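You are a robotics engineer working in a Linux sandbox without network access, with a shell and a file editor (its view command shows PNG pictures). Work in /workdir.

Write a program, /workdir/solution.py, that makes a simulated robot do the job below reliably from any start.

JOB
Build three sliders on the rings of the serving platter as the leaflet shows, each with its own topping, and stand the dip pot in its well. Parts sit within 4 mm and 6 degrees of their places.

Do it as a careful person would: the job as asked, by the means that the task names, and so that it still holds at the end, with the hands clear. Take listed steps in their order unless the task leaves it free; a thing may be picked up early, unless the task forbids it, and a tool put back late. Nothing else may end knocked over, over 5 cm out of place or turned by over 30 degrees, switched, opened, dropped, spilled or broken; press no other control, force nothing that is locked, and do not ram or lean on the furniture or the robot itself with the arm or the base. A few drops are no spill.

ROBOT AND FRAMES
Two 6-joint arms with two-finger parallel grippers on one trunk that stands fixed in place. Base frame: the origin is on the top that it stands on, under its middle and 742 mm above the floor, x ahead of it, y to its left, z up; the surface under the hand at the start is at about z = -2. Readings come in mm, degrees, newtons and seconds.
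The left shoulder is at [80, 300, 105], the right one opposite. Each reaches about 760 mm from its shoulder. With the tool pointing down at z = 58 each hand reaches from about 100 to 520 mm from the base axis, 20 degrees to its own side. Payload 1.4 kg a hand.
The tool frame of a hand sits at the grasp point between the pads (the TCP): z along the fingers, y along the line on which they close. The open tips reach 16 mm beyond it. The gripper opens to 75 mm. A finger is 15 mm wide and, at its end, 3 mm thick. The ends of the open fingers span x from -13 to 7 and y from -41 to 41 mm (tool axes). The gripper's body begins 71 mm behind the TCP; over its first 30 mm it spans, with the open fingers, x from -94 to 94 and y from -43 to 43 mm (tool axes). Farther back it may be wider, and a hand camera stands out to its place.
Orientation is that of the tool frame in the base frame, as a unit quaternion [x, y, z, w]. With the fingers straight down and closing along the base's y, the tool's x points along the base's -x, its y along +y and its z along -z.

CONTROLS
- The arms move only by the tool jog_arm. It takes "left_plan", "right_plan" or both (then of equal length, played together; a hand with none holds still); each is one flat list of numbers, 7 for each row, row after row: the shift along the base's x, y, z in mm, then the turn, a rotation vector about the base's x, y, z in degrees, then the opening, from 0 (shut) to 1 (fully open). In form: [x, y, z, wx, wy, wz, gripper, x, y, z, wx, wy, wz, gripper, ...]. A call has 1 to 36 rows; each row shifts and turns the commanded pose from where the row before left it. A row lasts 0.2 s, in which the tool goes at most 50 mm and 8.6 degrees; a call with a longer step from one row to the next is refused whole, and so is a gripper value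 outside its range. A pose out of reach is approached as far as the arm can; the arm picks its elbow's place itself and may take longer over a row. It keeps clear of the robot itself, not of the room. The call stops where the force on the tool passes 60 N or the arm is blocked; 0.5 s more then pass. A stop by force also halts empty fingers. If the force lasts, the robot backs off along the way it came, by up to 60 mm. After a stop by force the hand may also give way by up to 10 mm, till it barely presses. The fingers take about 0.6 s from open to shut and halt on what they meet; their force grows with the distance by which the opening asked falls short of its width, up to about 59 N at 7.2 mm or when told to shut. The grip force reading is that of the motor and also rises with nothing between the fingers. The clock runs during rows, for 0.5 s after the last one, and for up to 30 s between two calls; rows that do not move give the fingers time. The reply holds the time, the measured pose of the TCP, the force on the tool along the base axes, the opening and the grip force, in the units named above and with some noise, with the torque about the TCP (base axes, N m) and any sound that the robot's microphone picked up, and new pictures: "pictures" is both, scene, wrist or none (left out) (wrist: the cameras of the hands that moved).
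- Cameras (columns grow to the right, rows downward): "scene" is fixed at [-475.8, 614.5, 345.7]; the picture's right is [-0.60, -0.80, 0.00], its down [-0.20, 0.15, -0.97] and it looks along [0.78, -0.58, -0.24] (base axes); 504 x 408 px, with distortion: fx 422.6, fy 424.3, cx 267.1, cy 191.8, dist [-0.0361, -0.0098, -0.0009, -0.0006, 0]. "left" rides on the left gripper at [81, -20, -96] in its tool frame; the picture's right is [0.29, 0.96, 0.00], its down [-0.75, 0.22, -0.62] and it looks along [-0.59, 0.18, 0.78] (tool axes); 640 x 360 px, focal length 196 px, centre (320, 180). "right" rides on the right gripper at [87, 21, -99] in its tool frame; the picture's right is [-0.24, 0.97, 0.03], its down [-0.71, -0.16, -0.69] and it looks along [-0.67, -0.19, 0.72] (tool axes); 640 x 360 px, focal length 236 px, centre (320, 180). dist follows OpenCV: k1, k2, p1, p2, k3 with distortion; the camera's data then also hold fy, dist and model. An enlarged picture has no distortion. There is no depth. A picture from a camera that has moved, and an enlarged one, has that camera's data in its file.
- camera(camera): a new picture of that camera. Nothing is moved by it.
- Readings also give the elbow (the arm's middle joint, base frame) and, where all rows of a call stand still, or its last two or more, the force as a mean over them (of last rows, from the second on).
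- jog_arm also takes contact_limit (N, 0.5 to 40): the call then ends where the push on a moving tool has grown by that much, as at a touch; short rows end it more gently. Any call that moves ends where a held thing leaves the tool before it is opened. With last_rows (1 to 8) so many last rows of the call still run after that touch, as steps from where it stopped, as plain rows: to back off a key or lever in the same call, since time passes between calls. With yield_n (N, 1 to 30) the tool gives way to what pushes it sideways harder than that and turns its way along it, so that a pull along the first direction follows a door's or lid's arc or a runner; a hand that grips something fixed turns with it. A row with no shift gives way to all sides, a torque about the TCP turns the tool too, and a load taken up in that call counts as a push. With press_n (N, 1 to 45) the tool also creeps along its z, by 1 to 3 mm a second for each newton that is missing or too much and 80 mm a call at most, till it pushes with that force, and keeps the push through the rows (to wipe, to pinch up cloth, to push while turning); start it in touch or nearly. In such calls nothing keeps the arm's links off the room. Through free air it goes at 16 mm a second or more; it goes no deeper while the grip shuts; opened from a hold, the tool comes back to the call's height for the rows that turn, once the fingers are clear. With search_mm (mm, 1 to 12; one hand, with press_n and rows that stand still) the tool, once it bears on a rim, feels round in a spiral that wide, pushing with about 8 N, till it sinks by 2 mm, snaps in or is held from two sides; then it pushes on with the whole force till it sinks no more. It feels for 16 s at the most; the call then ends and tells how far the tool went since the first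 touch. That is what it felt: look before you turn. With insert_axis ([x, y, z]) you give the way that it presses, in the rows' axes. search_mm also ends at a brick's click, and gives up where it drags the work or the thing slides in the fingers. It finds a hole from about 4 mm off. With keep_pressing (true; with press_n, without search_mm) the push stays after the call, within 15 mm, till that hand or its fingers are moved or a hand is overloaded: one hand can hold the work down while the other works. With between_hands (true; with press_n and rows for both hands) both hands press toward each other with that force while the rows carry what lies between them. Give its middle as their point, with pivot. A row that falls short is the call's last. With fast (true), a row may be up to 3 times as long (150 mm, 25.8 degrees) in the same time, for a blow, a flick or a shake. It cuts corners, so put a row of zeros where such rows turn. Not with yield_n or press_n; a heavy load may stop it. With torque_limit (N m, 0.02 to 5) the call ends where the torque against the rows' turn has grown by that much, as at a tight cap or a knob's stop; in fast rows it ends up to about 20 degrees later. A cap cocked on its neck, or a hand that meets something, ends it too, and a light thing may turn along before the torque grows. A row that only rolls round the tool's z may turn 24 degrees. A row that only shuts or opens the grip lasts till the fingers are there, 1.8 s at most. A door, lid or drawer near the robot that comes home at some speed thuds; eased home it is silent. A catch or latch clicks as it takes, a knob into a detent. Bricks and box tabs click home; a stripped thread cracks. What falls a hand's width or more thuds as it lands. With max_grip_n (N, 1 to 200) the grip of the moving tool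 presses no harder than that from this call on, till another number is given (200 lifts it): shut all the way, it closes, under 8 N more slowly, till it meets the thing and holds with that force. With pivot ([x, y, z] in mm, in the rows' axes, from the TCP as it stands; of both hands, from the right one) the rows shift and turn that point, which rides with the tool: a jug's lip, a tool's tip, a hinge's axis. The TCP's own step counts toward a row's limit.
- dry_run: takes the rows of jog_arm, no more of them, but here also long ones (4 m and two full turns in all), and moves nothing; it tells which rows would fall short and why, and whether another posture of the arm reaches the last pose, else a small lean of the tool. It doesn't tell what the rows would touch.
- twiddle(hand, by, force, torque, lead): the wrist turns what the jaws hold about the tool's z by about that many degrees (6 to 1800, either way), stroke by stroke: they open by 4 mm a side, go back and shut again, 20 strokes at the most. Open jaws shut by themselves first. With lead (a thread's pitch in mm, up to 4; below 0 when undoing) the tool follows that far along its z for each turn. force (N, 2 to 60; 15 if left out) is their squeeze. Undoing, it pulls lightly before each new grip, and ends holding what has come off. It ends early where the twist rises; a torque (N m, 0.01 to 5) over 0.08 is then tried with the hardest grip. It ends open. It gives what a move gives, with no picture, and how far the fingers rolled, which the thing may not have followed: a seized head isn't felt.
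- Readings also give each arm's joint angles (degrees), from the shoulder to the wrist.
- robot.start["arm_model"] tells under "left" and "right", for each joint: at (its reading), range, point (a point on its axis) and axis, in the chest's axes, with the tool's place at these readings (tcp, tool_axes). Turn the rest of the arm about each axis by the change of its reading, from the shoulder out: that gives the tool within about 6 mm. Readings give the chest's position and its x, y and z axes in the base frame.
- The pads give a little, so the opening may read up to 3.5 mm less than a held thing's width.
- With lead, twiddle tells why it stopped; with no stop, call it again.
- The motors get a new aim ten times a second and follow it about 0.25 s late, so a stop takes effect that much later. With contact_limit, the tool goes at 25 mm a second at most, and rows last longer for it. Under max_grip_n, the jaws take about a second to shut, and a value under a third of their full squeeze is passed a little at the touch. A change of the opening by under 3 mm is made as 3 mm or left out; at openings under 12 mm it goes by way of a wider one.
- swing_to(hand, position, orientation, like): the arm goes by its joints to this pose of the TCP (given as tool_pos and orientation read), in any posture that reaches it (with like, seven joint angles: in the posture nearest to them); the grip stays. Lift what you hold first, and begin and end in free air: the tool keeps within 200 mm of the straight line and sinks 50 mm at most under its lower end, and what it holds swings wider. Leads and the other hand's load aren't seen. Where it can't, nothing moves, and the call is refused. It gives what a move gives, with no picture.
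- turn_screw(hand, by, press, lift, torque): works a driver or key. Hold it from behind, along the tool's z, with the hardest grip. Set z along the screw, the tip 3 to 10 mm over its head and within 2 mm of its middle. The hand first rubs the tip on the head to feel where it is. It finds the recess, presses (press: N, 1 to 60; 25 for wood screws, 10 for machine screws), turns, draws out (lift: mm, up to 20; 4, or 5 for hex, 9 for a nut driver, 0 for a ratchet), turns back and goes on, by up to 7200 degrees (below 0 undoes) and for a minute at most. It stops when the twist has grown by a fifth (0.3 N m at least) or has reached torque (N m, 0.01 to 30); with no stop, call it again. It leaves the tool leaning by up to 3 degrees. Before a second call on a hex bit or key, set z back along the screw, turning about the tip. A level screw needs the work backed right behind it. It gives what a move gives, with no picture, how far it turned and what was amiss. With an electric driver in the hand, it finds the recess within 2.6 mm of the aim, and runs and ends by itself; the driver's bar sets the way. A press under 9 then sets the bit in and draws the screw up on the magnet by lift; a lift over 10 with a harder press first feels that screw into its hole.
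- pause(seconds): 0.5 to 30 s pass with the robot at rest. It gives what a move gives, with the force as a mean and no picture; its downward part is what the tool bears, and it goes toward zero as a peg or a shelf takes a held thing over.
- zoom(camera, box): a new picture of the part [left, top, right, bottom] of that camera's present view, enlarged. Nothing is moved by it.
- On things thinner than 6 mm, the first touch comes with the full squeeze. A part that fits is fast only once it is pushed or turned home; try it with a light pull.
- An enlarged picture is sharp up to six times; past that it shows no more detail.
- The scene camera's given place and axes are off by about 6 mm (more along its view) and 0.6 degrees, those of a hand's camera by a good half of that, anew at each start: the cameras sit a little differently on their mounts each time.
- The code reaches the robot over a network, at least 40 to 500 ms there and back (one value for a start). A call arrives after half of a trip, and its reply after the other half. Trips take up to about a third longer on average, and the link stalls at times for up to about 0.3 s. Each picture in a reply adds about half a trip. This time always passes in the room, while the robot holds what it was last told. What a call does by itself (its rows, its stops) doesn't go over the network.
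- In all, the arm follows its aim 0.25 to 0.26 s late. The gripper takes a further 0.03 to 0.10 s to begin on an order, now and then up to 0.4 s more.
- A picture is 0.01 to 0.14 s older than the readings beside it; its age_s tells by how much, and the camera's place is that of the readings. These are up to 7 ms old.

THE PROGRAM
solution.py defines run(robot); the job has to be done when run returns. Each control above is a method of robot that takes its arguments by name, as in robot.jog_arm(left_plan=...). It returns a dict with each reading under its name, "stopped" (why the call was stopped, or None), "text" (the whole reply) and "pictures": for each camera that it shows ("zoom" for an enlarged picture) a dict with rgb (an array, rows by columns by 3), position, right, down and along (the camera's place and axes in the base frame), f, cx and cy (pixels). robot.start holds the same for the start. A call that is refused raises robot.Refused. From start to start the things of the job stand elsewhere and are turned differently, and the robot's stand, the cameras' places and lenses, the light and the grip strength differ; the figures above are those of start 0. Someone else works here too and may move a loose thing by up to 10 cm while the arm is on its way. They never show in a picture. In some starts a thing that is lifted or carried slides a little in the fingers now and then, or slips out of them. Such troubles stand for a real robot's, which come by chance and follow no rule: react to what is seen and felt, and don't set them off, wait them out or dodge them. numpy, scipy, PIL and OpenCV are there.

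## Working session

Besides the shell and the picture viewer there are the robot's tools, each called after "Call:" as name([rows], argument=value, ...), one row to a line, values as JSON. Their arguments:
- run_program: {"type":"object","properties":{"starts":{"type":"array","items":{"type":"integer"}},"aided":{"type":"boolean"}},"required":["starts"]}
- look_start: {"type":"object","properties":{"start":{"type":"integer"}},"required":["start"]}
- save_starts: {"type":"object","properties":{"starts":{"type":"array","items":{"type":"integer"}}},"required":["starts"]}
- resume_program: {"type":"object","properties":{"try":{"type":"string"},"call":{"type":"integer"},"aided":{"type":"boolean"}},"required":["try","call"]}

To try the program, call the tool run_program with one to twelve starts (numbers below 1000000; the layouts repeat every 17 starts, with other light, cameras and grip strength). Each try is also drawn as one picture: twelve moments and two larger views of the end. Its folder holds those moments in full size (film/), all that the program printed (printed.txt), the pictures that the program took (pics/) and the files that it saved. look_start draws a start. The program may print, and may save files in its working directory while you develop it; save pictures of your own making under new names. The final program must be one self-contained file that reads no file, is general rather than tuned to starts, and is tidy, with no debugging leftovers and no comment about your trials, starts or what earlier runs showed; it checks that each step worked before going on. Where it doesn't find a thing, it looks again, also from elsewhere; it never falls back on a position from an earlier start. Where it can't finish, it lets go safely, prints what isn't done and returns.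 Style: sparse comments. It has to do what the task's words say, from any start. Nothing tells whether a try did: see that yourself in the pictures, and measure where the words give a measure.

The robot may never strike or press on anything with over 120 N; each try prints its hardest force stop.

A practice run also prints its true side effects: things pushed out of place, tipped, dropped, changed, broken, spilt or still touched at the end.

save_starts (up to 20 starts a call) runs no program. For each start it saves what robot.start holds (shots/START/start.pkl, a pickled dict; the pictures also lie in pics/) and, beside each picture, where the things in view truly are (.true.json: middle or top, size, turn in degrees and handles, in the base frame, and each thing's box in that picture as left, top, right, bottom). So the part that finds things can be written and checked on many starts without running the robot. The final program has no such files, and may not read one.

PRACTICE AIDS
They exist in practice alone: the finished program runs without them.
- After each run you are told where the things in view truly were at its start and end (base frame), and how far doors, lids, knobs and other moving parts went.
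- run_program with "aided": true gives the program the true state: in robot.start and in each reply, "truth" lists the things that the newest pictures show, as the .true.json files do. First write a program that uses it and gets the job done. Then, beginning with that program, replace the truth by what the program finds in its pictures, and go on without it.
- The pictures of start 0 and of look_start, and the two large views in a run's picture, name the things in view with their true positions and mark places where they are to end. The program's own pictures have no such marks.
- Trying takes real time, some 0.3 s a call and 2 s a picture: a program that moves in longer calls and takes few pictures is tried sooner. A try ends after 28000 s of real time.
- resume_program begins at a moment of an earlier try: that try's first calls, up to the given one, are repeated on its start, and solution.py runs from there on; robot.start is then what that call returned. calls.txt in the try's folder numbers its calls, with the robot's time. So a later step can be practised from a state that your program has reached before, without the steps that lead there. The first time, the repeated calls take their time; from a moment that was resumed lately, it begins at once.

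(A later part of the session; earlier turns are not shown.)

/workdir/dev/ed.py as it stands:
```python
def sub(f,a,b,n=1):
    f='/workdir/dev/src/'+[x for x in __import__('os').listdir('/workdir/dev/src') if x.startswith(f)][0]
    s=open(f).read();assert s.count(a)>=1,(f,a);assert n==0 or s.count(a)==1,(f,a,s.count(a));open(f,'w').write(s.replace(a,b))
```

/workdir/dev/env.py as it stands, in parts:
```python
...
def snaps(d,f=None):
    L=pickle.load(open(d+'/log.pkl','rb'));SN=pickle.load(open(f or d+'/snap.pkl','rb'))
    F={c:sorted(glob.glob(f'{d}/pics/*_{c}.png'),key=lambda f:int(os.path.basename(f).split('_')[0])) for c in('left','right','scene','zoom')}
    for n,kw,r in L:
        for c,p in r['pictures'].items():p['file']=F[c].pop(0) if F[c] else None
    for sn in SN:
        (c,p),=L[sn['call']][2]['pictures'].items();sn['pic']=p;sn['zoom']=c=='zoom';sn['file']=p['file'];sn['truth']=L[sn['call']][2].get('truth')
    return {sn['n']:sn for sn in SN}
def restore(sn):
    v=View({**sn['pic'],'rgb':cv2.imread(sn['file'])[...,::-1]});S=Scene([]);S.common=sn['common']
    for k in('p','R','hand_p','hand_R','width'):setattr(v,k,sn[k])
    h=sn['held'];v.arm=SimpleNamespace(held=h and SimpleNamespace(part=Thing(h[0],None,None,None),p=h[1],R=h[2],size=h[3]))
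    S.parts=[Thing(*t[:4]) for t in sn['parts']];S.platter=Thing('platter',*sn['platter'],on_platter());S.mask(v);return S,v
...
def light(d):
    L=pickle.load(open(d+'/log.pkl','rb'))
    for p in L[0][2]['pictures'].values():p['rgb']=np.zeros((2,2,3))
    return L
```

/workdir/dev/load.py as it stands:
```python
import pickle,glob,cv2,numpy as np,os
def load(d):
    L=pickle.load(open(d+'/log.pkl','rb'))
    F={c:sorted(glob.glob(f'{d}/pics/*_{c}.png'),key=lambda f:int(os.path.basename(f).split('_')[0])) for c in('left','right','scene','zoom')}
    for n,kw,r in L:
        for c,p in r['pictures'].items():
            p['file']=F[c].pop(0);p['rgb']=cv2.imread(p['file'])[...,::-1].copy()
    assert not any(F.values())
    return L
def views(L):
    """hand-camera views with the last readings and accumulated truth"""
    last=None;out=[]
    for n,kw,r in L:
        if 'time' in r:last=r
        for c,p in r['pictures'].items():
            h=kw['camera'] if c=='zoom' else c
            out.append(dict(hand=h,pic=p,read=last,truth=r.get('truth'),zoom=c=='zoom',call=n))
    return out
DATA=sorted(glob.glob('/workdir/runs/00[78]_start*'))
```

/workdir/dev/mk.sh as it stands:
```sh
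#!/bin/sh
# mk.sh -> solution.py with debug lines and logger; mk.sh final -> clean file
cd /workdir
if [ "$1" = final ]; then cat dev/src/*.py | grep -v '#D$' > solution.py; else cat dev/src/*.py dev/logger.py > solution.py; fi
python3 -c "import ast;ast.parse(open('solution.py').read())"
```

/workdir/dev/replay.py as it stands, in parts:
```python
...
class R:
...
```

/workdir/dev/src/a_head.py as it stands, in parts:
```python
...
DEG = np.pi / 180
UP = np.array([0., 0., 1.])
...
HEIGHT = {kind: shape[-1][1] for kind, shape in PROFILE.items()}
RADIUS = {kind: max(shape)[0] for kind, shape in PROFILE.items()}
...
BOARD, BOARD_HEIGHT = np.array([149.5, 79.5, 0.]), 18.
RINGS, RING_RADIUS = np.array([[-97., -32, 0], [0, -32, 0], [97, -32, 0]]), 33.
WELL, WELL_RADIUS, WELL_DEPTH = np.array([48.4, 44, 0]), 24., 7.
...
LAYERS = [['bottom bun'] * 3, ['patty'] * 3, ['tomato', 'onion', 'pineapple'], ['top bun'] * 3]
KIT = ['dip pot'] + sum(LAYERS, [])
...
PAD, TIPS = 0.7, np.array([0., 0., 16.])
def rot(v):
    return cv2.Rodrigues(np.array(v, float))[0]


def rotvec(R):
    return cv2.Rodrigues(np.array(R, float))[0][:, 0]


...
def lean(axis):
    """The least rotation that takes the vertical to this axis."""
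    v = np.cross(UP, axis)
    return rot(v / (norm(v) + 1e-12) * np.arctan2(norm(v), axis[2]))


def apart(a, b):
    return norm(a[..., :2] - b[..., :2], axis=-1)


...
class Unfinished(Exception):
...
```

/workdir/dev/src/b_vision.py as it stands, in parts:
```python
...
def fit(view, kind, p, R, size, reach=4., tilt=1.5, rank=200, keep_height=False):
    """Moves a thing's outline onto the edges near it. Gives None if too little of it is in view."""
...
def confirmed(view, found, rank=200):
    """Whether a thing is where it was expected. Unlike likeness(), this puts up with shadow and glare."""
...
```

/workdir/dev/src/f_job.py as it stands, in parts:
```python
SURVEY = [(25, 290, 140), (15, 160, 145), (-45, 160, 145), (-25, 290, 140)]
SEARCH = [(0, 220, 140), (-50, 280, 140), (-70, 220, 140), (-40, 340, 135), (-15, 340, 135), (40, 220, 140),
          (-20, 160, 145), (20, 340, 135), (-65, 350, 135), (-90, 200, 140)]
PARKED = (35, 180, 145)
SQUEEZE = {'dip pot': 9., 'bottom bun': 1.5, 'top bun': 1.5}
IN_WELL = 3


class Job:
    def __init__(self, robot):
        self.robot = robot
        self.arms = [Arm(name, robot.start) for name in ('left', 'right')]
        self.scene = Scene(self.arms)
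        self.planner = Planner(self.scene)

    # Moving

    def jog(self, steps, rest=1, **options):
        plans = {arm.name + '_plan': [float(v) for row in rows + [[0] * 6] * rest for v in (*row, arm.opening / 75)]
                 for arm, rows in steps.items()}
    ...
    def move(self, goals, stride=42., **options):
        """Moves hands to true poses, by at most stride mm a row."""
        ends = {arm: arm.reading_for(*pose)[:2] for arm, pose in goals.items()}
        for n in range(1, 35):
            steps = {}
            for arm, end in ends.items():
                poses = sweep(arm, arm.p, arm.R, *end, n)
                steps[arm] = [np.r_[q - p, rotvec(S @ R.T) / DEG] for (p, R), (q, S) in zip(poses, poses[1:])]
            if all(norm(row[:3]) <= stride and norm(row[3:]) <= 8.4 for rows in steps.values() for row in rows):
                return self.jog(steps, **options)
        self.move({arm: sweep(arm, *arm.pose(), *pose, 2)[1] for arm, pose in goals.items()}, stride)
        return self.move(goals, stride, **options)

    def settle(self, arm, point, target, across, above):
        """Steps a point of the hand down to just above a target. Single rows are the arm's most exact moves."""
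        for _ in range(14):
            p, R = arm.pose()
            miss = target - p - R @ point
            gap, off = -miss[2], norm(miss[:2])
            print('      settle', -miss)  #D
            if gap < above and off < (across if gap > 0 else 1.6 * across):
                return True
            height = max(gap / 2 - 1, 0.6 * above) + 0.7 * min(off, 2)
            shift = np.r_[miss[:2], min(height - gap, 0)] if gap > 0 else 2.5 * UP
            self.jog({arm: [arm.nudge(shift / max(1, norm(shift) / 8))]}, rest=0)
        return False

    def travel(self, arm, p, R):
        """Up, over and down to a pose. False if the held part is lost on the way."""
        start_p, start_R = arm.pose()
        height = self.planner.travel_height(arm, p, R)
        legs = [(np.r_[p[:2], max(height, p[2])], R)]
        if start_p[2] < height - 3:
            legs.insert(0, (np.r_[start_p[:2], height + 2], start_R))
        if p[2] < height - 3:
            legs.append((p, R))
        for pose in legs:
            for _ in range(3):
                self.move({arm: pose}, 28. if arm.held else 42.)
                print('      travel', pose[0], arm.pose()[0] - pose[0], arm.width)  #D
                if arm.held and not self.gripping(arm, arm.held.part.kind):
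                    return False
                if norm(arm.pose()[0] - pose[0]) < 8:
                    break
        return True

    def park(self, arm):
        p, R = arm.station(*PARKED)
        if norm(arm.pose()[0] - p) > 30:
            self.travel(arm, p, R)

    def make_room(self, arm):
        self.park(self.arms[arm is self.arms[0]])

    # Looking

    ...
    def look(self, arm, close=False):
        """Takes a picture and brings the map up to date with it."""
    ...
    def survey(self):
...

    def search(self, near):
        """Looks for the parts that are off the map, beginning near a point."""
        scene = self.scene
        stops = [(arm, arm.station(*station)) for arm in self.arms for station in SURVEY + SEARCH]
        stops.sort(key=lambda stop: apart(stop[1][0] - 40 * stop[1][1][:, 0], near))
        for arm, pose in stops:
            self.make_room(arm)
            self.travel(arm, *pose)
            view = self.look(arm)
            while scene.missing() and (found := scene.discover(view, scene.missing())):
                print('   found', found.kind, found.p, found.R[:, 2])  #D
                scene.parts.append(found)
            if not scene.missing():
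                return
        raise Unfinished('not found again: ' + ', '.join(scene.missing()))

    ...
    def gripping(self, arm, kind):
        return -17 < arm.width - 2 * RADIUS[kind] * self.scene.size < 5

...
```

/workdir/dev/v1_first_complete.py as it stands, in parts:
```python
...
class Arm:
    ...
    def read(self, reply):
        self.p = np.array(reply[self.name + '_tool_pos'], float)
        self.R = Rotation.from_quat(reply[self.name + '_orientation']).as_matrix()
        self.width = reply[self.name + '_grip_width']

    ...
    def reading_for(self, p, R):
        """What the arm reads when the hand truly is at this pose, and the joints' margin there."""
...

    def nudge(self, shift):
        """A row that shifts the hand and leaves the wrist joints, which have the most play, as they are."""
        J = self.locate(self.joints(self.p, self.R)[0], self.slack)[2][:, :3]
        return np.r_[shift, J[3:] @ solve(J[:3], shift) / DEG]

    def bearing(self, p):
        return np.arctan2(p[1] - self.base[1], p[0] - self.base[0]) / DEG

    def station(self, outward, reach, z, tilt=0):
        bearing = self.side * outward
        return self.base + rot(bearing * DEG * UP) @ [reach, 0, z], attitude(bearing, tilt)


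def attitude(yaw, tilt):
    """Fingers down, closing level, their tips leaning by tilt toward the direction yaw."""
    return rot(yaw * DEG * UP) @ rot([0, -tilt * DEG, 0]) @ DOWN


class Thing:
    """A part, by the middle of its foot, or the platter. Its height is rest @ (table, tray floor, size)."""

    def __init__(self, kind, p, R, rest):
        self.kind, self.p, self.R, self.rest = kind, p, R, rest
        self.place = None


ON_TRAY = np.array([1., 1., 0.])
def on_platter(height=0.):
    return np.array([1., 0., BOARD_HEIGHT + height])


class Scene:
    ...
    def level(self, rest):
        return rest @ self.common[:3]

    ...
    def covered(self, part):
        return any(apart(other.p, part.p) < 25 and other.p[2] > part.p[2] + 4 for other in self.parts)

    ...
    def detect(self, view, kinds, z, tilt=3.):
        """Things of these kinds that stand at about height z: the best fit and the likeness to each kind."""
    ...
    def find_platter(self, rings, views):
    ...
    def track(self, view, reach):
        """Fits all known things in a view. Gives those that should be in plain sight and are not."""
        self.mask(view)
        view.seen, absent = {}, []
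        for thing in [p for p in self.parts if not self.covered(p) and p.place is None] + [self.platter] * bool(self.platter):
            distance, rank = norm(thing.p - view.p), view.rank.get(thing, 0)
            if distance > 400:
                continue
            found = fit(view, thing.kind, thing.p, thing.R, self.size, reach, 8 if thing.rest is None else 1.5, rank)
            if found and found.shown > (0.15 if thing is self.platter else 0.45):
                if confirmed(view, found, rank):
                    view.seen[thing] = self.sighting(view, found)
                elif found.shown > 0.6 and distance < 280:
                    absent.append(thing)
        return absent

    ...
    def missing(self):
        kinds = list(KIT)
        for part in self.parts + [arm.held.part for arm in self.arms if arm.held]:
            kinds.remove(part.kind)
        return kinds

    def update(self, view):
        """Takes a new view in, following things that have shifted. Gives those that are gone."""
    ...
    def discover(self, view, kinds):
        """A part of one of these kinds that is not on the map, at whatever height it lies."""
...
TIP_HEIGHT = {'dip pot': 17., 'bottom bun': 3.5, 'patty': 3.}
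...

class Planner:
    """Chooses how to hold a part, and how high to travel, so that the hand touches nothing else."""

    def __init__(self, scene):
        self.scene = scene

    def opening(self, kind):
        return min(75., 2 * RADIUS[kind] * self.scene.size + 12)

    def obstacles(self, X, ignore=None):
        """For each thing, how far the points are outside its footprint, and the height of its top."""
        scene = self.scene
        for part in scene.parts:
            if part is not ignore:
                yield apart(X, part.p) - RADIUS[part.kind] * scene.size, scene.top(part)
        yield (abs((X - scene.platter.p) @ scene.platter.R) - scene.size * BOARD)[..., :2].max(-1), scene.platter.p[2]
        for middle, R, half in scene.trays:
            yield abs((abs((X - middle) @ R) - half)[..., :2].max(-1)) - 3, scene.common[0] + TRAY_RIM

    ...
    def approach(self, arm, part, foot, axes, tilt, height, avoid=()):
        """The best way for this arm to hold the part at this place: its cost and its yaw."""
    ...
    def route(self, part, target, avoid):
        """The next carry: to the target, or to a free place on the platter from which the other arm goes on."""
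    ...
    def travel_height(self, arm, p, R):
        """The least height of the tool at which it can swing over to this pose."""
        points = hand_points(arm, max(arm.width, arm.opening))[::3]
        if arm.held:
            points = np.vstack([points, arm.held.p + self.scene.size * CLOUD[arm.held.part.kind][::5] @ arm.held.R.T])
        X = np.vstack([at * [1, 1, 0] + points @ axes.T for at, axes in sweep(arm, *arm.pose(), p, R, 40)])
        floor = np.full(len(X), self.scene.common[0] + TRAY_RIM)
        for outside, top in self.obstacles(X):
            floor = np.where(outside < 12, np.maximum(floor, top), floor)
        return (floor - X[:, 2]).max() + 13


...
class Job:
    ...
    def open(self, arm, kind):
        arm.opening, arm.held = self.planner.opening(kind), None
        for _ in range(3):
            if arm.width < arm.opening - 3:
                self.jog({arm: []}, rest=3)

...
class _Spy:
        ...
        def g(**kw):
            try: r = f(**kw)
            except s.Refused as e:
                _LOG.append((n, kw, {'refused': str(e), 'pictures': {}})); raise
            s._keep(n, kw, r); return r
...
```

```bash
cd /workdir; export OMP_NUM_THREADS=1 OPENBLAS_NUM_THREADS=1; cat dev/replay.py; cat > dev/t25.py <<'E'
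from env import *
import collections
acc=collections.defaultdict(list)
for d in sys.argv[1:]:
    SN=snaps(d)
    for n in sorted(SN):
        if n+3 in SN and SN[n]['held'] and not SN[n+1]['held'] and n!=111:
            for k in (1,3):
                S,v=restore(SN[n+k]);t=S.parts[-1]
                f=fit(v,t.kind,t.p,np.eye(3),S.size,8.,1.5,200,True);g=fit(v,t.kind,f.p,f.R,S.size,3.,10.)
                acc[t.kind,k].append('%.1f(%.2f>%.2f)'%(np.arccos(g.R[2,2])/DEG,f.match,g.match))
for k,v in acc.items():print(k,*v)
for r in ('016','017','018'):
    L=light(f'runs/{r}_start1');print(r,[(i,n,t['tilt']) for i,(n,kw,x) in enumerate(L) if x['pictures'] for t in x.get('truth',[]) if t['name']=='dip pot' and t['tilt']>2][:8])
E
python3 dev/t25.py runs/019_start[0-3]
```

```text
import sys,os,pickle;sys.path.insert(0,'/workdir/dev')
from load import load
d=os.path.abspath(sys.argv[1]);L=load(d)
class R:
    class Refused(Exception):pass
    start=L[0][2];i=0
    def __getattr__(s,n):
        def f(**kw):
            s.i+=1;assert L[s.i][0]==n,(s.i,n,L[s.i][0]);return L[s.i][2]
        return f
src=open('/workdir/solution.py').read();os.makedirs('/tmp/rp',exist_ok=True);os.chdir('/tmp/rp');exec(src);run(R())
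('dip pot', 1) 1.4(0.78>0.78) 0.4(0.94>0.94) 0.4(0.99>0.99) 0.2(0.98>0.98)
('dip pot', 3) 0.2(0.88>0.88) 0.4(0.94>0.94) 0.5(0.98>0.98) 0.3(0.98>0.98)
('bottom bun', 1) 0.2(0.99>0.99) 0.1(0.97>0.98) 3.4(0.99>0.94) 0.8(0.99>1.00) 0.4(0.98>0.97) 2.9(0.98>0.95) 2.4(0.95>0.97) 6.2(1.00>0.84) 0.5(0.92>0.92) 2.4(0.99>0.84) 2.0(0.87>0.88) 0.4(0.86>0.86)
('bottom bun', 3) 0.3(0.98>0.98) 0.1(0.99>0.99) 0.3(0.99>1.00) 0.9(0.95>0.94) 2.0(0.95>0.98) 1.5(0.96>0.97) 5.6(0.98>0.95) 7.6(0.89>0.90) 1.3(0.98>0.98) 0.9(0.99>0.85) 2.4(1.00>1.00) 3.2(0.99>0.95)
('patty', 1) 0.5(1.00>1.00) 1.5(1.00>1.00) 0.4(1.00>1.00) 1.9(0.97>0.93) 1.0(0.99>0.99) 0.5(1.00>1.00) 2.8(0.88>0.85) 1.1(0.94>0.94) 0.1(0.96>0.96) 1.3(1.00>1.00) 4.6(0.99>0.79) 1.6(0.96>0.96)
('patty', 3) 1.3(1.00>1.00) 1.3(1.00>1.00) 0.9(1.00>1.00) 1.5(0.96>0.96) 1.5(1.00>1.00) 0.4(1.00>1.00) 2.4(0.99>0.99) 2.6(1.00>0.96) 1.0(0.99>0.99) 1.0(1.00>1.00) 0.9(1.00>1.00) 1.4(0.99>0.99)
('tomato', 1) 1.1(0.96>0.96) 1.9(0.92>0.89) 0.8(0.99>0.99) 0.2(0.99>0.99)
('tomato', 3) 0.8(1.00>0.99) 3.3(0.99>0.94) 0.4(0.98>0.98) 0.8(0.94>0.91)
('onion', 1) 0.5(0.99>0.99) 0.2(1.00>1.00) 0.2(0.99>0.99) 0.8(1.00>1.00)
('onion', 3) 0.5(1.00>1.00) 0.7(1.00>0.99) 0.3(0.99>0.99) 1.0(1.00>0.98)
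('pineapple', 1) 0.6(0.99>0.99) 1.2(1.00>1.00) 1.2(0.98>0.92) 2.3(0.97>0.99)
('pineapple', 3) 0.3(0.98>0.99) 1.1(0.98>0.98) 1.3(1.00>1.00) 4.1(0.96>0.92)
('top bun', 1) 4.6(0.94>0.83) 2.5(0.99>0.99) 3.4(0.97>0.99) 4.1(0.93>0.94) 1.6(0.93>0.90) 9.7(0.94>0.99) 3.7(0.99>0.97) 2.1(0.97>0.99) 0.2(0.96>0.96) 5.9(0.96>0.96) 2.8(0.97>0.97) 4.1(0.93>0.88) 4.4(0.99>0.99)
('top bun', 3) 3.6(0.96>0.99) 4.4(0.93>0.98) 5.6(0.96>0.97) 3.5(0.99>0.99) 7.4(0.97>0.89) 12.6(0.94>0.93) 3.6(0.97>0.93) 6.6(0.98>1.00) 9.4(0.98>0.98) 5.0(1.00>0.98) 4.1(1.00>1.00) 3.4(0.96>0.98) 4.3(0.99>1.00)
016 []
017 []
018 []
```

```bash
cd /workdir; ls shots | tr '\n' ' '; cat > dev/t26.py <<'E'
import json,glob,collections,numpy as np
acc=collections.defaultdict(list)
for d in glob.glob('shots/*'):
    T={}
    for f in glob.glob(d+'/pics/*.true.json'):
        J=json.load(open(f));J=J if isinstance(J,list) else J.get('things',J)
        for t in J:
            if 'centre' in t:T[t['name'],tuple(t['centre'])]=t
    P=np.array([t['centre'] for t in T.values() if t['name'].split()[-1] in('bun','patty','slice','pot')])
    for t in T.values():
        if t['name'].split()[-1] not in('bun','patty','slice','pot'):acc[t['name']].append([*t['centre'],*t['size'],np.linalg.norm(P[:,:2]-t['centre'][:2],axis=1).min()])
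np.set_printoptions(precision=0,suppress=True,linewidth=200)
for k,v in acc.items():
    v=np.array(v);v[:,1]=abs(v[:,1]);print(k,len(v),v.min(0),v.max(0))
E
python3 dev/t26.py
```

```text
0 1 10 11 12 13 14 15 16 17 18 19 2 20 21 22 3 34 37 4 5 54 6 7 71 8 9 Traceback (most recent call last):
  File "/workdir/dev/t26.py", line 11, in <module>
    if t['name'].split()[-1] not in('bun','patty','slice','pot'):acc[t['name']].append([*t['centre'],*t['size'],np.linalg.norm(P[:,:2]-t['centre'][:2],axis=1).min()])
                                                                                                      ~^^^^^^^^
KeyError: 'size'
```

```bash
cd /workdir; sed -i "s/\*t\['size'\]/*t.get('size',[0,0,0])/" dev/t26.py; python3 dev/t26.py; python3 -c "
import json
J=json.load(open('shots/0/pics/'+[f for f in __import__('os').listdir('shots/0/pics') if 'scene.true' in f][0]))
J=J if isinstance(J,list) else J['things']
for t in J:
    if t['name'].split()[-1] not in('bun','patty','slice','pot'):print(t)"
```

```text
serving platter 27 [216.  14.  -1. 279. 149.  17. 157.] [344. 207.   9. 320. 171.  19. 237.]
napkin 7 [335. 369.  19.   0.   0.   0. 181.] [351. 400.  25.   0.   0.   0. 183.]
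cream tray 27 [320. 206.  -4. 251. 307.  11.   2.] [405. 538.   5. 270. 330.  12.  36.]
white tray 19 [292. 134.  -4. 251. 307.  11.  14.] [419. 432.   5. 269. 329.  12.  15.]
slider platter leaflet 3 [572.  76. 130. 420. 193. 265. 279.] [625. 159. 132. 420. 193. 265. 318.]
{'name': 'serving platter', 'centre': [270.0, 80.0, 6.0], 'size': [279.0, 149.0, 17.0], 'yaw': -17.0, 'tilt': 0, 'foot_top_z': [-2.0, 14.0], 'box': [214, 209, 316, 264]}
{'name': 'cream tray', 'centre': [376.0, -276.0, 3.0], 'size': [253.0, 309.0, 11.0], 'yaw': -79.0, 'tilt': 0, 'foot_top_z': [-2.0, 9.0], 'box': [271, 182, 399, 221]}
{'name': 'white tray', 'centre': [314.0, 381.0, 3.0], 'size': [253.0, 309.0, 11.0], 'yaw': -84.0, 'tilt': 0, 'foot_top_z': [-2.0, 9.0], 'box': [37, 225, 212, 314]}
```

```bash
cd /workdir; export OMP_NUM_THREADS=1 OPENBLAS_NUM_THREADS=1; cat > /tmp/e.py <<'E'
import sys;sys.path.insert(0,'/workdir/dev')
from ed import sub
sub('c','''    def nudge(self, shift):''','''    def reading_within_reach(self, p, R):
        """The reading for this pose, with the fingers leaning outward as far as the joints need it."""
        axis = rot(self.bearing(p) * DEG * UP) @ [0, -DEG, 0]
        readings = (self.reading_for(p, rot(tilt * axis) @ R) for tilt in range(0, 25, 2))
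        return next((reading for reading in readings if reading[2] > 1), self.reading_for(p, R))[:2]

    def nudge(self, shift):''')
sub('d','''        for thing in [p for p in self.parts if not self.covered(p) and p.place is None] + [self.platter] * bool(self.platter):''',
'''        for thing in [part for part in self.parts if not self.covered(part)] + [self.platter] * bool(self.platter):''')
sub('d','''            found = fit(view, thing.kind, thing.p, thing.R, self.size, reach, 8 if thing.rest is None else 1.5, rank)
''','''            stacked = thing.place is not None and thing.rest is not None
            tilt = 8 if thing.rest is None else 0.3 if stacked else 1.5
            found = fit(view, thing.kind, thing.p, thing.R, self.size, reach, tilt, rank, stacked)
''')
sub('e','''        return (floor - X[:, 2]).max() + 13
''','''        return (floor - X[:, 2]).max() + headroom(arm)
''')
sub('e','''class Planner:''','''def headroom(arm):
    """The room to keep under the hand: more under a tall part, which may slide down in the fingers."""
    return max(13, 0.7 * HEIGHT[arm.held.part.kind] + 4) if arm.held else 13


class Planner:''')
s=open('/workdir/dev/src/f_job.py').read()
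i=s.index('    def search(self, near):')
s=s[:i]+'''    def viewpoints(self, arms):
        """Takes pictures from above where the first hand is, then from ever farther away."""
        p, R = arms[0].pose()
        stops = [(arm, arm.station(*station)) for arm in arms for station in SURVEY + SEARCH]
        stops.sort(key=lambda stop: apart(stop[1][0], p) + 100 * (stop[0] is not arms[0]))
        for arm, pose in [(arms[0], (np.r_[p[:2], 135], R))] + stops:
            self.make_room(arm)
            self.travel(arm, *pose)
            yield self.look(arm)

    def search_parts(self):
        scene = self.scene
        for view in self.viewpoints(self.arms if self.active is self.arms[0] else self.arms[::-1]):
            while scene.missing() and (found := scene.discover(view, scene.missing())):
                print('   found', found.kind, found.p, found.R[:, 2])  #D
                scene.parts.append(found)
            if not scene.missing():
                return
        raise Unfinished('not found again: ' + ', '.join(scene.missing()))

    def search_platter(self, arm):
        scene = self.scene
        for view in self.viewpoints([arm]):
            if scene.platter not in view.seen:
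                rings = [found.p for found, _ in scene.detect(view, ['ring'], scene.level(ON_TRAY))]
                scene.platter = scene.find_platter(rings, [view]) or scene.platter
                scene.update(view)
            print('   platter search', scene.platter.p, scene.platter in view.seen)  #D
            if scene.platter in view.seen:
                return
        raise Unfinished('the platter is not found again')

    # Handling

    def holding(self, arm):
        return -17 < arm.width - 2 * RADIUS[arm.held.part.kind] * self.scene.size < 5

    def release(self, arm):
        """Opens the fingers and lifts them clear of the part."""
        kind = arm.held.part.kind
        arm.opening, arm.held = self.planner.opening(kind), None
        for _ in range(4):
            if arm.width < arm.opening - 3:
                self.jog({arm: []}, rest=3)
        self.rise(arm, HEIGHT[kind] + 16)

    def rise(self, arm, by):
        p, R = arm.pose()
        for _ in range(3):
            if arm.pose()[0][2] < p[2] + by - 6:
                self.move({arm: (p + by * UP, R)}, 12.)

    def see_held(self, arm):
        """How far the held part seems to be from where it was in the hand, and its axes. None if it is not seen."""
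        view, held = self.look(arm, True), arm.held
        p, R = view.hand_p + view.hand_R @ (held.p + held.bias), view.hand_R @ held.R
        fits = [fit(view, held.part.kind, p, R, held.size, *freedom) for freedom in ((3., 0.2), (12., 10.))]
        fits = [found for found in fits if confirmed(view, found)]
        if not fits:
            print('   held part not seen', arm.width)  #D
            return None
        found = fits[0] if fits[0].match > fits[-1].match - 0.1 else fits[-1]
        print('   held', held.p, 'raw', (found.p - p) @ view.hand_R, rotvec(view.hand_R.T @ found.R @ inv(held.R)) / DEG, [round(float(f.match), 2) for f in fits], arm.width)  #D
        return (found.p - p) @ view.hand_R, view.hand_R.T @ found.R

    def follow_slide(self, arm):
        """Notes where the part has slid to in the fingers. False if it has left them."""
        held = arm.held
        if self.holding(arm) and (seen := self.see_held(arm)):
            ray = (held.p - arm.eye) / norm(held.p - arm.eye)
            if np.hypot(norm(np.cross(seen[0], ray)), seen[0] @ ray / 4) > 1.3:
                held.p, held.R = held.p + seen[0], seen[1]
                print('   slid')  #D
        return self.holding(arm)

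    def grip_pose(self, plan, above):
        part = plan.part
        axes = lean(part.R[:, 2]) if part.R[2, 2] < np.cos(5 * DEG) else np.eye(3)
        p, R = self.planner.grip_pose(part.kind, part.p, axes, plan.yaw, plan.tilt)
        return p + above * axes[:, 2], R

    def still_there(self, arm, part, close):
        """Looks at a part. One that a close view does not show goes off the map."""
        scene, before = self.scene, part.p
        if part not in self.look(arm, close).seen and close and part in scene.parts:
            scene.parts.remove(part)
        return part in scene.parts and apart(part.p, before) < 10

    def hover(self, plan):
        """Brings the open fingers over the part. False if it has moved away."""
        arm, part = plan.arm, plan.part
        over = HEIGHT[part.kind] * self.scene.size - TIP_HEIGHT.get(part.kind, 2.5)
        self.make_room(arm)
        arm.opening = self.planner.opening(part.kind)
        self.travel(arm, *self.grip_pose(plan, max(over + 16, 36)))
        if not self.still_there(arm, part, False):
            return False
        if part in self.scene.views[-1].seen:
            self.move({arm: self.grip_pose(plan, over + 6)}, 15.)
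        return self.still_there(arm, part, True)

    def pick(self, plan):
        """Takes up the part that the hand hovers over. False if it is not held afterwards."""
        scene, arm, part = self.scene, plan.arm, plan.part
        p, R = self.grip_pose(plan, HEIGHT[part.kind] * scene.size - TIP_HEIGHT.get(part.kind, 2.5) + 1)
        self.settle(arm, TIPS, p + R @ TIPS, 2.2, 9.)
        self.move({arm: self.grip_pose(plan, 4.)}, 15.)
        if not self.still_there(arm, part, True):
            return False
        p, R = self.grip_pose(plan, -1.2)
        if not self.settle(arm, TIPS, p + R @ TIPS, 1.6, 2.2):
            return False
        arm.opening, across = 0., 2 * RADIUS[part.kind] * scene.size
        for _ in range(2):
            self.jog({arm: []}, rest=4, max_grip_n=SQUEEZE.get(part.kind, 3.))
        print('   width', part.kind, round(arm.width - across, 1))  #D
        scene.parts.remove(part)
        (p, R), squash = arm.pose(), np.diag([1, min(1, (arm.width + 1) / across), 1])
        arm.held = SimpleNamespace(part=part, size=scene.size, p=(part.p - p) @ R * [1, 0, 1], R=squash @ R.T @ part.R,
                                   bias=np.zeros(3), taken_at=(p, R))
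        if self.holding(arm):
            if seen := self.see_held(arm):
                arm.held.bias = seen[0]
            self.rise(arm, 20)
        if not self.follow_slide(arm):
            self.release(arm)
        return arm.held is not None

    def put_back(self, arm):
        held, (p, R) = arm.held, arm.held.taken_at
        if self.travel(arm, held.part.p - R @ held.p + 20 * UP, R):
            self.settle(arm, held.p, held.part.p, 2., 2.8)
        self.release(arm)

    def put(self, plan, point):
        """Sets the held part down at a point of the platter's frame. Gives the part if it is seen there."""
        scene, arm, held = self.scene, plan.arm, plan.arm.held
        spot, brim = scene.spot(point), max(-point[2], 0) * scene.size
        yaw = self.planner.approach(arm, plan.part, spot, np.eye(3), plan.tilt, spot[2] + 14)[1]
        if yaw is None:
            return self.put_back(arm)

        def goal(above):
            R = attitude(yaw, plan.tilt)
            R = lean(np.cross(*(R @ held.R).T[:2])).T @ R
            return scene.spot(point) + (brim + above) * UP - R @ held.p, R

        if not self.travel(arm, *goal(headroom(arm) + 5)):
            return self.release(arm)
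        if scene.platter not in self.look(arm).seen:
            self.put_back(arm)
            return self.search_platter(arm)
        if self.follow_slide(arm):
            self.move({arm: goal(8)}, 15.)
            self.look(arm)
        if self.follow_slide(arm):
            if brim:
                self.settle(arm, held.p, scene.spot(point) + brim * UP, 0.6, 3.)
            self.settle(arm, held.p, scene.spot(point), 1., 2.8)
        self.release(arm)
        part = Thing(plan.part.kind, scene.spot(point), np.eye(3), None if brim else on_platter(point[2]), point)
        scene.parts.append(part)
        return part if self.still_there(arm, part, False) and self.still_there(arm, part, True) else None

    # The job

    def sits(self, part, point, tolerance):
        spot = self.scene.spot(point)
        return apart(part.p, spot) < tolerance and abs(part.p[2] - spot[2]) < 4 and part.R[2, 2] > np.cos(3.5 * DEG)

    def choose(self, kind, point, avoid):
        """Plans the next carry. Strays go first, and before them one that is in the way."""
        scene, spot = self.scene, self.scene.spot(point)
        loose = [part for part in scene.parts if part.kind == kind and part not in self.served]
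        loose = [part for part in loose if apart(part.p, spot) < 62] or loose
        plan = min((self.planner.route(part, spot, avoid) for part in loose),
                   key=lambda plan: plan.cost - 50 * (plan.cost < np.inf and plan.part.rest is not ON_TRAY))
        if plan.cost == np.inf:
            raise Unfinished(f'there is no way to carry the {kind} to its place')
        print('PLAN', kind, point, plan.arm.name, plan.part.p, 'tilt', plan.tilt, 'turn', round(plan.yaw - plan.arm.bearing(plan.part.p)), 'cost', round(plan.cost, 1), plan.stop)  #D
        return plan

    def serve(self, kind, point):
        """Brings a part of this kind to a point of the platter's frame, again and again until it is seen there."""
        avoid, tolerance = [], 3.5 if kind == 'dip pot' else 2.2
        for _ in range(10):
            if self.scene.missing():
                self.search_parts()
            plan = self.choose(kind, point, avoid)
            if not self.hover(plan):
                continue
            part = plan.part
            if not self.sits(part, point, tolerance):
                if not self.pick(plan):
                    avoid += [(plan.arm, plan.yaw)] * (part in self.scene.parts)
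                    continue
                part = self.put(plan, point if plan.stop is None else plan.stop)
            print('   placed', kind, part and ((part.p - self.scene.spot(point)) @ self.scene.platter.R, part.R[:2, 2] / DEG))  #D
            if part and self.sits(part, point, tolerance):
                part.place = point
                return self.served.append(part)
            tolerance = min(tolerance + 0.3, 3.5)
        raise Unfinished(f'the {kind} does not come to lie in its place')

    def undone(self):
        """The steps still to do, among them those whose part has since been seen out of its place."""
        scene = self.scene
        self.served = [part for part in self.served
                       if part in scene.parts and (scene.covered(part) or self.sits(part, part.place, 4))]
        return [step for step in self.steps if not any(part.place is step[1] for part in self.served)]

    def build(self):
        scene = self.scene
        self.survey()
        # Within a layer the ring farthest from the parts comes first, so that nothing is carried over a fresh stack.
        sources = [np.mean([part.p for part in scene.parts if part.kind in layer], 0) for layer in LAYERS]
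        for i, source in zip(range(1, len(KIT), 3), sources):
            self.steps[i:i + 3] = sorted(self.steps[i:i + 3], key=lambda step: -apart(scene.spot(step[1]), source))
        for _ in range(2 * len(KIT)):
            if not self.undone():
                for arm in self.arms:
                    self.make_room(arm)
                    self.travel(arm, *arm.station(arm.side * arm.bearing(scene.platter.p), *OVERVIEW))
                    view = self.look(arm)
                    self.served = [part for part in self.served if part not in view.absent]
            if not self.undone():
                return
            self.serve(*self.undone()[0])
        raise Unfinished('the parts do not stay in their places')

    def withdraw(self):
        for arm in self.arms:
            if arm.held:
                self.put_back(arm)
            self.park(arm)


def run(robot):
    job = Job(robot)
    try:
        job.build()
        print('The platter is complete.')
    except (Unfinished, robot.Refused) as reason:
        print(f'Stopped: {reason}. Not in place:', ', '.join(kind for kind, _ in job.undone()))
    try:
        job.withdraw()
    except (Unfinished, robot.Refused) as reason:
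        print(f'The hands are not clear: {reason}.')
'''
open('/workdir/dev/src/f_job.py','w').write(s)
sub('f',"SQUEEZE = {'dip pot': 9., 'bottom bun': 1.5, 'top bun': 1.5}\nIN_WELL = 3\n","OVERVIEW = (260, 150)\nSQUEEZE = {'dip pot': 9., 'bottom bun': 1.5, 'tomato': 1.5, 'top bun': 1.5}\n")
sub('f','''        self.planner = Planner(self.scene)
''','''        self.planner = Planner(self.scene)
        self.active, self.served = self.arms[0], []
        self.steps = [('dip pot', WELL - WELL_DEPTH * UP)]
        for n, ring in product(range(len(LAYERS)), range(3)):
            self.steps.append((LAYERS[n][ring], RINGS[ring] + sum(HEIGHT[layer[ring]] for layer in LAYERS[:n]) * UP))
''')
sub('f',"arm.reading_for(*pose)[:2] for arm","arm.reading_within_reach(*pose) for arm")
sub('f','''            if gap < above and off''','''            if arm.held and not self.holding(arm):
                break
            if gap < above and off''')
sub('f',"if arm.held and not self.gripping(arm, arm.held.part.kind):","if arm.held and not self.holding(arm):")
sub('f','''        self.park(self.arms[arm is self.arms[0]])
''','''        self.park(self.arms[arm is self.arms[0]])
        self.active = arm
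''')
sub('d','''    def __init__(self, kind, p, R, rest):
        self.kind, self.p, self.R, self.rest = kind, p, R, rest
        self.place = None
''','''    def __init__(self, kind, p, R, rest, place=None):
        self.kind, self.p, self.R, self.rest, self.place = kind, p, R, rest, place
''')
sub('e','''        yield (abs((X - scene.platter.p) @ scene.platter.R) - scene.size * BOARD)[..., :2].max(-1), scene.platter.p[2]
''','''        if platter := scene.platter:
            yield (abs((X - platter.p) @ platter.R) - scene.size * BOARD)[..., :2].max(-1), platter.p[2]
''')
E
python3 /tmp/e.py; dev/mk.sh
```

```text
(no output)
```

Call:
run_program(starts=[2,3,4,5], aided=true)

```text
start 2: the program ran to its end; ended at 748 s after 469 calls; force stops 1, the hardest at 66 N; side effects: sb heel0 broken; picture: runs/020_start2/film.png
truly, at the start (base frame, mm): serving platter middle [297.0, -193.0, 3.0], turned -155.0 degrees; bottom bun middle [278.0, 200.0, 6.0], turned 159.0 degrees; fried patty middle [358.0, 218.0, 5.0], turned -88.0 degrees; tomato slice middle [272.0, 129.0, 3.0], turned 36.0 degrees; sesame top bun middle [357.0, -422.0, 11.0], turned 26.0 degrees; bottom bun middle [249.0, -494.0, 6.0], turned 180.0 degrees; fried patty middle [361.0, 134.0, 5.0], turned -38.0 degrees; onion slice middle [278.0, -582.0, 3.0], turned -38.0 degrees; sesame top bun middle [372.0, -520.0, 11.0], turned 52.0 degrees; bottom bun middle [245.0, 46.0, 6.0], turned -113.0 degrees; fried patty middle [363.0, 51.0, 5.0], turned 12.0 degrees; pineapple slice middle [273.0, -415.0, 3.0], turned 12.0 degrees; sesame top bun middle [450.0, 56.0, 11.0], turned 112.0 degrees; dip pot middle [357.0, -586.0, 15.0], turned 94.0 degrees; napkin middle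 [335.0, 400.0, 19.0], its own corners [[370.0, 447.0, -6.0], [211.0, 411.0, 2.0], [369.0, 332.0, 30.0], [459.0, 361.0, -4.0]], 21% lying open; cream tray middle [365.0, -496.0, 0.0], turned -88.0 degrees
truly, at the end (base frame, mm): serving platter middle [292.0, -203.0, 3.0], turned -154.0 degrees; bottom bun middle [289.0, -195.0, 15.0], turned 164.0 degrees; fried patty middle [282.0, -171.0, 25.0], turned -115.0 degrees; tomato slice middle [272.0, 129.0, 3.0], turned 36.0 degrees; sesame top bun middle [357.0, -422.0, 11.0], turned 26.0 degrees; bottom bun middle [194.0, -215.0, 19.0], turned -131.0 degrees; fried patty middle [361.0, 134.0, 5.0], turned -38.0 degrees; onion slice middle [278.0, -582.0, 3.0], turned -38.0 degrees; sesame top bun middle [372.0, -520.0, 11.0], turned 52.0 degrees; bottom bun middle [234.0, -130.0, 12.0], turned 167.0 degrees; fried patty middle [192.0, -216.0, 34.0], turned -30.0 degrees; pineapple slice middle [273.0, -415.0, 3.0], turned 12.0 degrees; sesame top bun middle [450.0, 56.0, 11.0], turned 112.0 degrees; dip pot middle [269.0, -262.0, 23.0], turned -180.0 degrees; napkin middle [335.0, 400.0, 19.0], its own corners [[370.0, 447.0, -6.0], [211.0, 411.0, 2.0], [369.0, 332.0, 30.0], [459.0, 361.0, -4.0]], 21% lying open; cream tray middle [365.0, -496.0, 0.0], turned -88.0 degrees
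, top bun, top bun, top bun
      travel [207.5 403.4 145. ] [6.  1.2 1.7] 65.7

start 3: the program ran to its end; ended at 634 s after 486 calls; force stops 0; side effects: none; picture: runs/020_start3/film.png
truly, at the start (base frame, mm): serving platter middle [344.0, -207.0, 9.0], turned 95.0 degrees; bottom bun middle [262.0, -552.0, 12.0], turned 62.0 degrees; fried patty middle [375.0, 190.0, 11.0], turned -90.0 degrees; tomato slice middle [279.0, 175.0, 8.0], turned -55.0 degrees; sesame top bun middle [349.0, -613.0, 18.0], turned -92.0 degrees; bottom bun middle [265.0, 96.0, 12.0], turned 63.0 degrees; fried patty middle [376.0, 108.0, 11.0], turned -40.0 degrees; onion slice middle [263.0, -622.0, 8.0], turned -38.0 degrees; sesame top bun middle [371.0, -542.0, 18.0], turned 102.0 degrees; bottom bun middle [300.0, 19.0, 12.0], turned -160.0 degrees; fried patty middle [376.0, 26.0, 11.0], turned 10.0 degrees; pineapple slice middle [258.0, -459.0, 9.0], turned 12.0 degrees; sesame top bun middle [463.0, 64.0, 18.0], turned 68.0 degrees; dip pot middle [373.0, -454.0, 22.0], turned 25.0 degrees; napkin middle [351.0, 369.0, 25.0], its own corners [[388.0, 415.0, 0.0], [227.0, 385.0, 8.0], [383.0, 299.0, 35.0], [473.0, 325.0, 2.0]], 21% lying open; cream tray middle [348.0, -538.0, 5.0], turned -88.0 degrees
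truly, at the end (base frame, mm): serving platter middle [344.0, -207.0, 9.0], turned 95.0 degrees; bottom bun middle [375.0, -205.0, 26.0], turned 127.0 degrees; fried patty middle [368.0, -106.0, 41.0], turned -103.0 degrees; tomato slice middle [384.0, -305.0, 54.0], turned -120.0 degrees; sesame top bun middle [370.0, -104.0, 74.0], turned 9.0 degrees; bottom bun middle [384.0, -306.0, 26.0], turned 0.0 degrees; fried patty middle [375.0, -205.0, 41.0], turned -74.0 degrees; onion slice middle [376.0, -205.0, 54.0], turned 44.0 degrees; sesame top bun middle [375.0, -205.0, 73.0], turned 175.0 degrees; bottom bun middle [370.0, -104.0, 26.0], turned 159.0 degrees; fried patty middle [386.0, -305.0, 41.0], turned -46.0 degrees; pineapple slice middle [369.0, -105.0, 54.0], turned 80.0 degrees; sesame top bun middle [384.0, -301.0, 73.0], turned -57.0 degrees; dip pot middle [295.0, -160.0, 30.0], turned 50.0 degrees; napkin middle [351.0, 369.0, 25.0], its own corners [[388.0, 415.0, 0.0], [227.0, 385.0, 8.0], [383.0, 299.0, 35.0], [473.0, 325.0, 2.0]], 21% lying open; cream tray middle [348.0, -538.0, 5.0], turned -88.0 degrees
 platter is complete.
      travel [ 207.3 -403.2  145. ] [ 0.6 -1.3  0. ] 72.0

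start 4: the program ran to its end; ended at 1015 s after 671 calls; force stops 0; side effects: none; picture: runs/020_start4/film.png
truly, at the start (base frame, mm): serving platter middle [303.0, 52.0, 8.0], turned 85.0 degrees; bottom bun middle [316.0, 468.0, 11.0], turned -94.0 degrees; fried patty middle [398.0, 478.0, 10.0], turned -90.0 degrees; tomato slice middle [283.0, 313.0, 8.0], turned -115.0 degrees; sesame top bun middle [386.0, -179.0, 17.0], turned -92.0 degrees; bottom bun middle [295.0, 385.0, 11.0], turned -111.0 degrees; fried patty middle [398.0, 398.0, 10.0], turned -40.0 degrees; onion slice middle [290.0, -327.0, 8.0], turned -42.0 degrees; sesame top bun middle [377.0, -252.0, 17.0], turned -86.0 degrees; bottom bun middle [285.0, -253.0, 11.0], turned 175.0 degrees; fried patty middle [398.0, 318.0, 10.0], turned 10.0 degrees; pineapple slice middle [295.0, -167.0, 8.0], turned 8.0 degrees; sesame top bun middle [364.0, -332.0, 17.0], turned 117.0 degrees; dip pot middle [480.0, 321.0, 21.0], turned 145.0 degrees; cream tray middle [378.0, -250.0, 5.0], turned -92.0 degrees; white tray middle [383.0, 398.0, 5.0], turned -90.0 degrees
truly, at the end (base frame, mm): serving platter middle [303.0, 52.0, 8.0], turned 85.0 degrees; bottom bun middle [342.0, 145.0, 25.0], turned -155.0 degrees; fried patty middle [340.0, 146.0, 40.0], turned 163.0 degrees; tomato slice middle [283.0, 313.0, 8.0], turned -115.0 degrees; sesame top bun middle [388.0, -181.0, 17.0], turned -91.0 degrees; bottom bun middle [333.0, 49.0, 25.0], turned -170.0 degrees; fried patty middle [333.0, 49.0, 39.0], turned -88.0 degrees; onion slice middle [334.0, 50.0, 51.0], turned 16.0 degrees; sesame top bun middle [380.0, -255.0, 17.0], turned -86.0 degrees; bottom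 bun middle [324.0, -46.0, 25.0], turned -153.0 degrees; fried patty middle [324.0, -47.0, 40.0], turned -45.0 degrees; pineapple slice middle [342.0, 146.0, 52.0], turned 49.0 degrees; sesame top bun middle [367.0, -334.0, 17.0], turned 117.0 degrees; dip pot middle [262.0, 103.0, 29.0], turned 99.0 degrees; white tray middle [383.0, 398.0, 5.0], turned -90.0 degrees; cream tray middle [381.0, -252.0, 5.0], turned -92.0 degrees
bun, top bun, top bun
      travel [ 207.4 -403.3  145. ] [-0.7 -1.1  0.8] 65.8

start 5: the program ran to its end; ended at 211 s after 140 calls; force stops 0; side effects: none; picture: runs/020_start5/film.png
truly, at the start (base frame, mm): serving platter middle [248.0, 113.0, 8.0], turned -25.0 degrees; bottom bun middle [187.0, 523.0, 11.0], turned -151.0 degrees; fried patty middle [280.0, 526.0, 10.0], turned -83.0 degrees; tomato slice middle [246.0, -246.0, 8.0], turned -152.0 degrees; sesame top bun middle [409.0, 385.0, 17.0], turned -170.0 degrees; bottom bun middle [173.0, 448.0, 11.0], turned 99.0 degrees; fried patty middle [290.0, 442.0, 10.0], turned -33.0 degrees; onion slice middle [271.0, -330.0, 8.0], turned -34.0 degrees; sesame top bun middle [356.0, -166.0, 17.0], turned -49.0 degrees; bottom bun middle [190.0, 341.0, 11.0], turned -130.0 degrees; fried patty middle [300.0, 359.0, 10.0], turned 17.0 degrees; pineapple slice middle [254.0, -163.0, 9.0], turned 16.0 degrees; sesame top bun middle [396.0, -298.0, 17.0], turned -108.0 degrees; dip pot middle [384.0, -224.0, 20.0], turned -136.0 degrees; cream tray middle [352.0, -237.0, 5.0], turned -84.0 degrees; slider platter leaflet middle [572.0, 159.0, 132.0], turned -83.0 degrees
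truly, at the end (base frame, mm): serving platter middle [249.0, 113.0, 8.0], turned -25.0 degrees; bottom bun middle [322.0, 47.0, 24.0], turned 90.0 degrees; tomato slice middle [246.0, -246.0, 8.0], turned -152.0 degrees; sesame top bun middle [409.0, 385.0, 17.0], turned -170.0 degrees; bottom bun middle [236.0, 85.0, 24.0], turned -37.0 degrees; fried patty middle [290.0, 442.0, 10.0], turned -33.0 degrees; onion slice middle [271.0, -330.0, 8.0], turned -34.0 degrees; sesame top bun middle [356.0, -166.0, 17.0], turned -49.0 degrees; bottom bun middle [190.0, 341.0, 11.0], turned -130.0 degrees; fried patty middle [300.0, 359.0, 10.0], turned 17.0 degrees; pineapple slice middle [254.0, -163.0, 9.0], turned 16.0 degrees; sesame top bun middle [396.0, -298.0, 17.0], turned -108.0 degrees; dip pot middle [310.0, 131.0, 28.0], turned -60.0 degrees; white tray middle [275.0, 441.0, 5.0], turned -83.0 degrees; cream tray middle [352.0, -237.0, 5.0], turned -84.0 degrees; napkin middle [237.0, 699.0, 25.0], its own corners [[268.0, 748.0, 0.0], [112.0, 701.0, 8.0], [276.0, 633.0, 35.0], [363.0, 669.0, 2.0]], 21% lying open
82.4] [-0.7 -0.  -0.5] 67.8
      travel [207.5 403.3 145. ] [1.4 2.7 2.1] 67.8
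```

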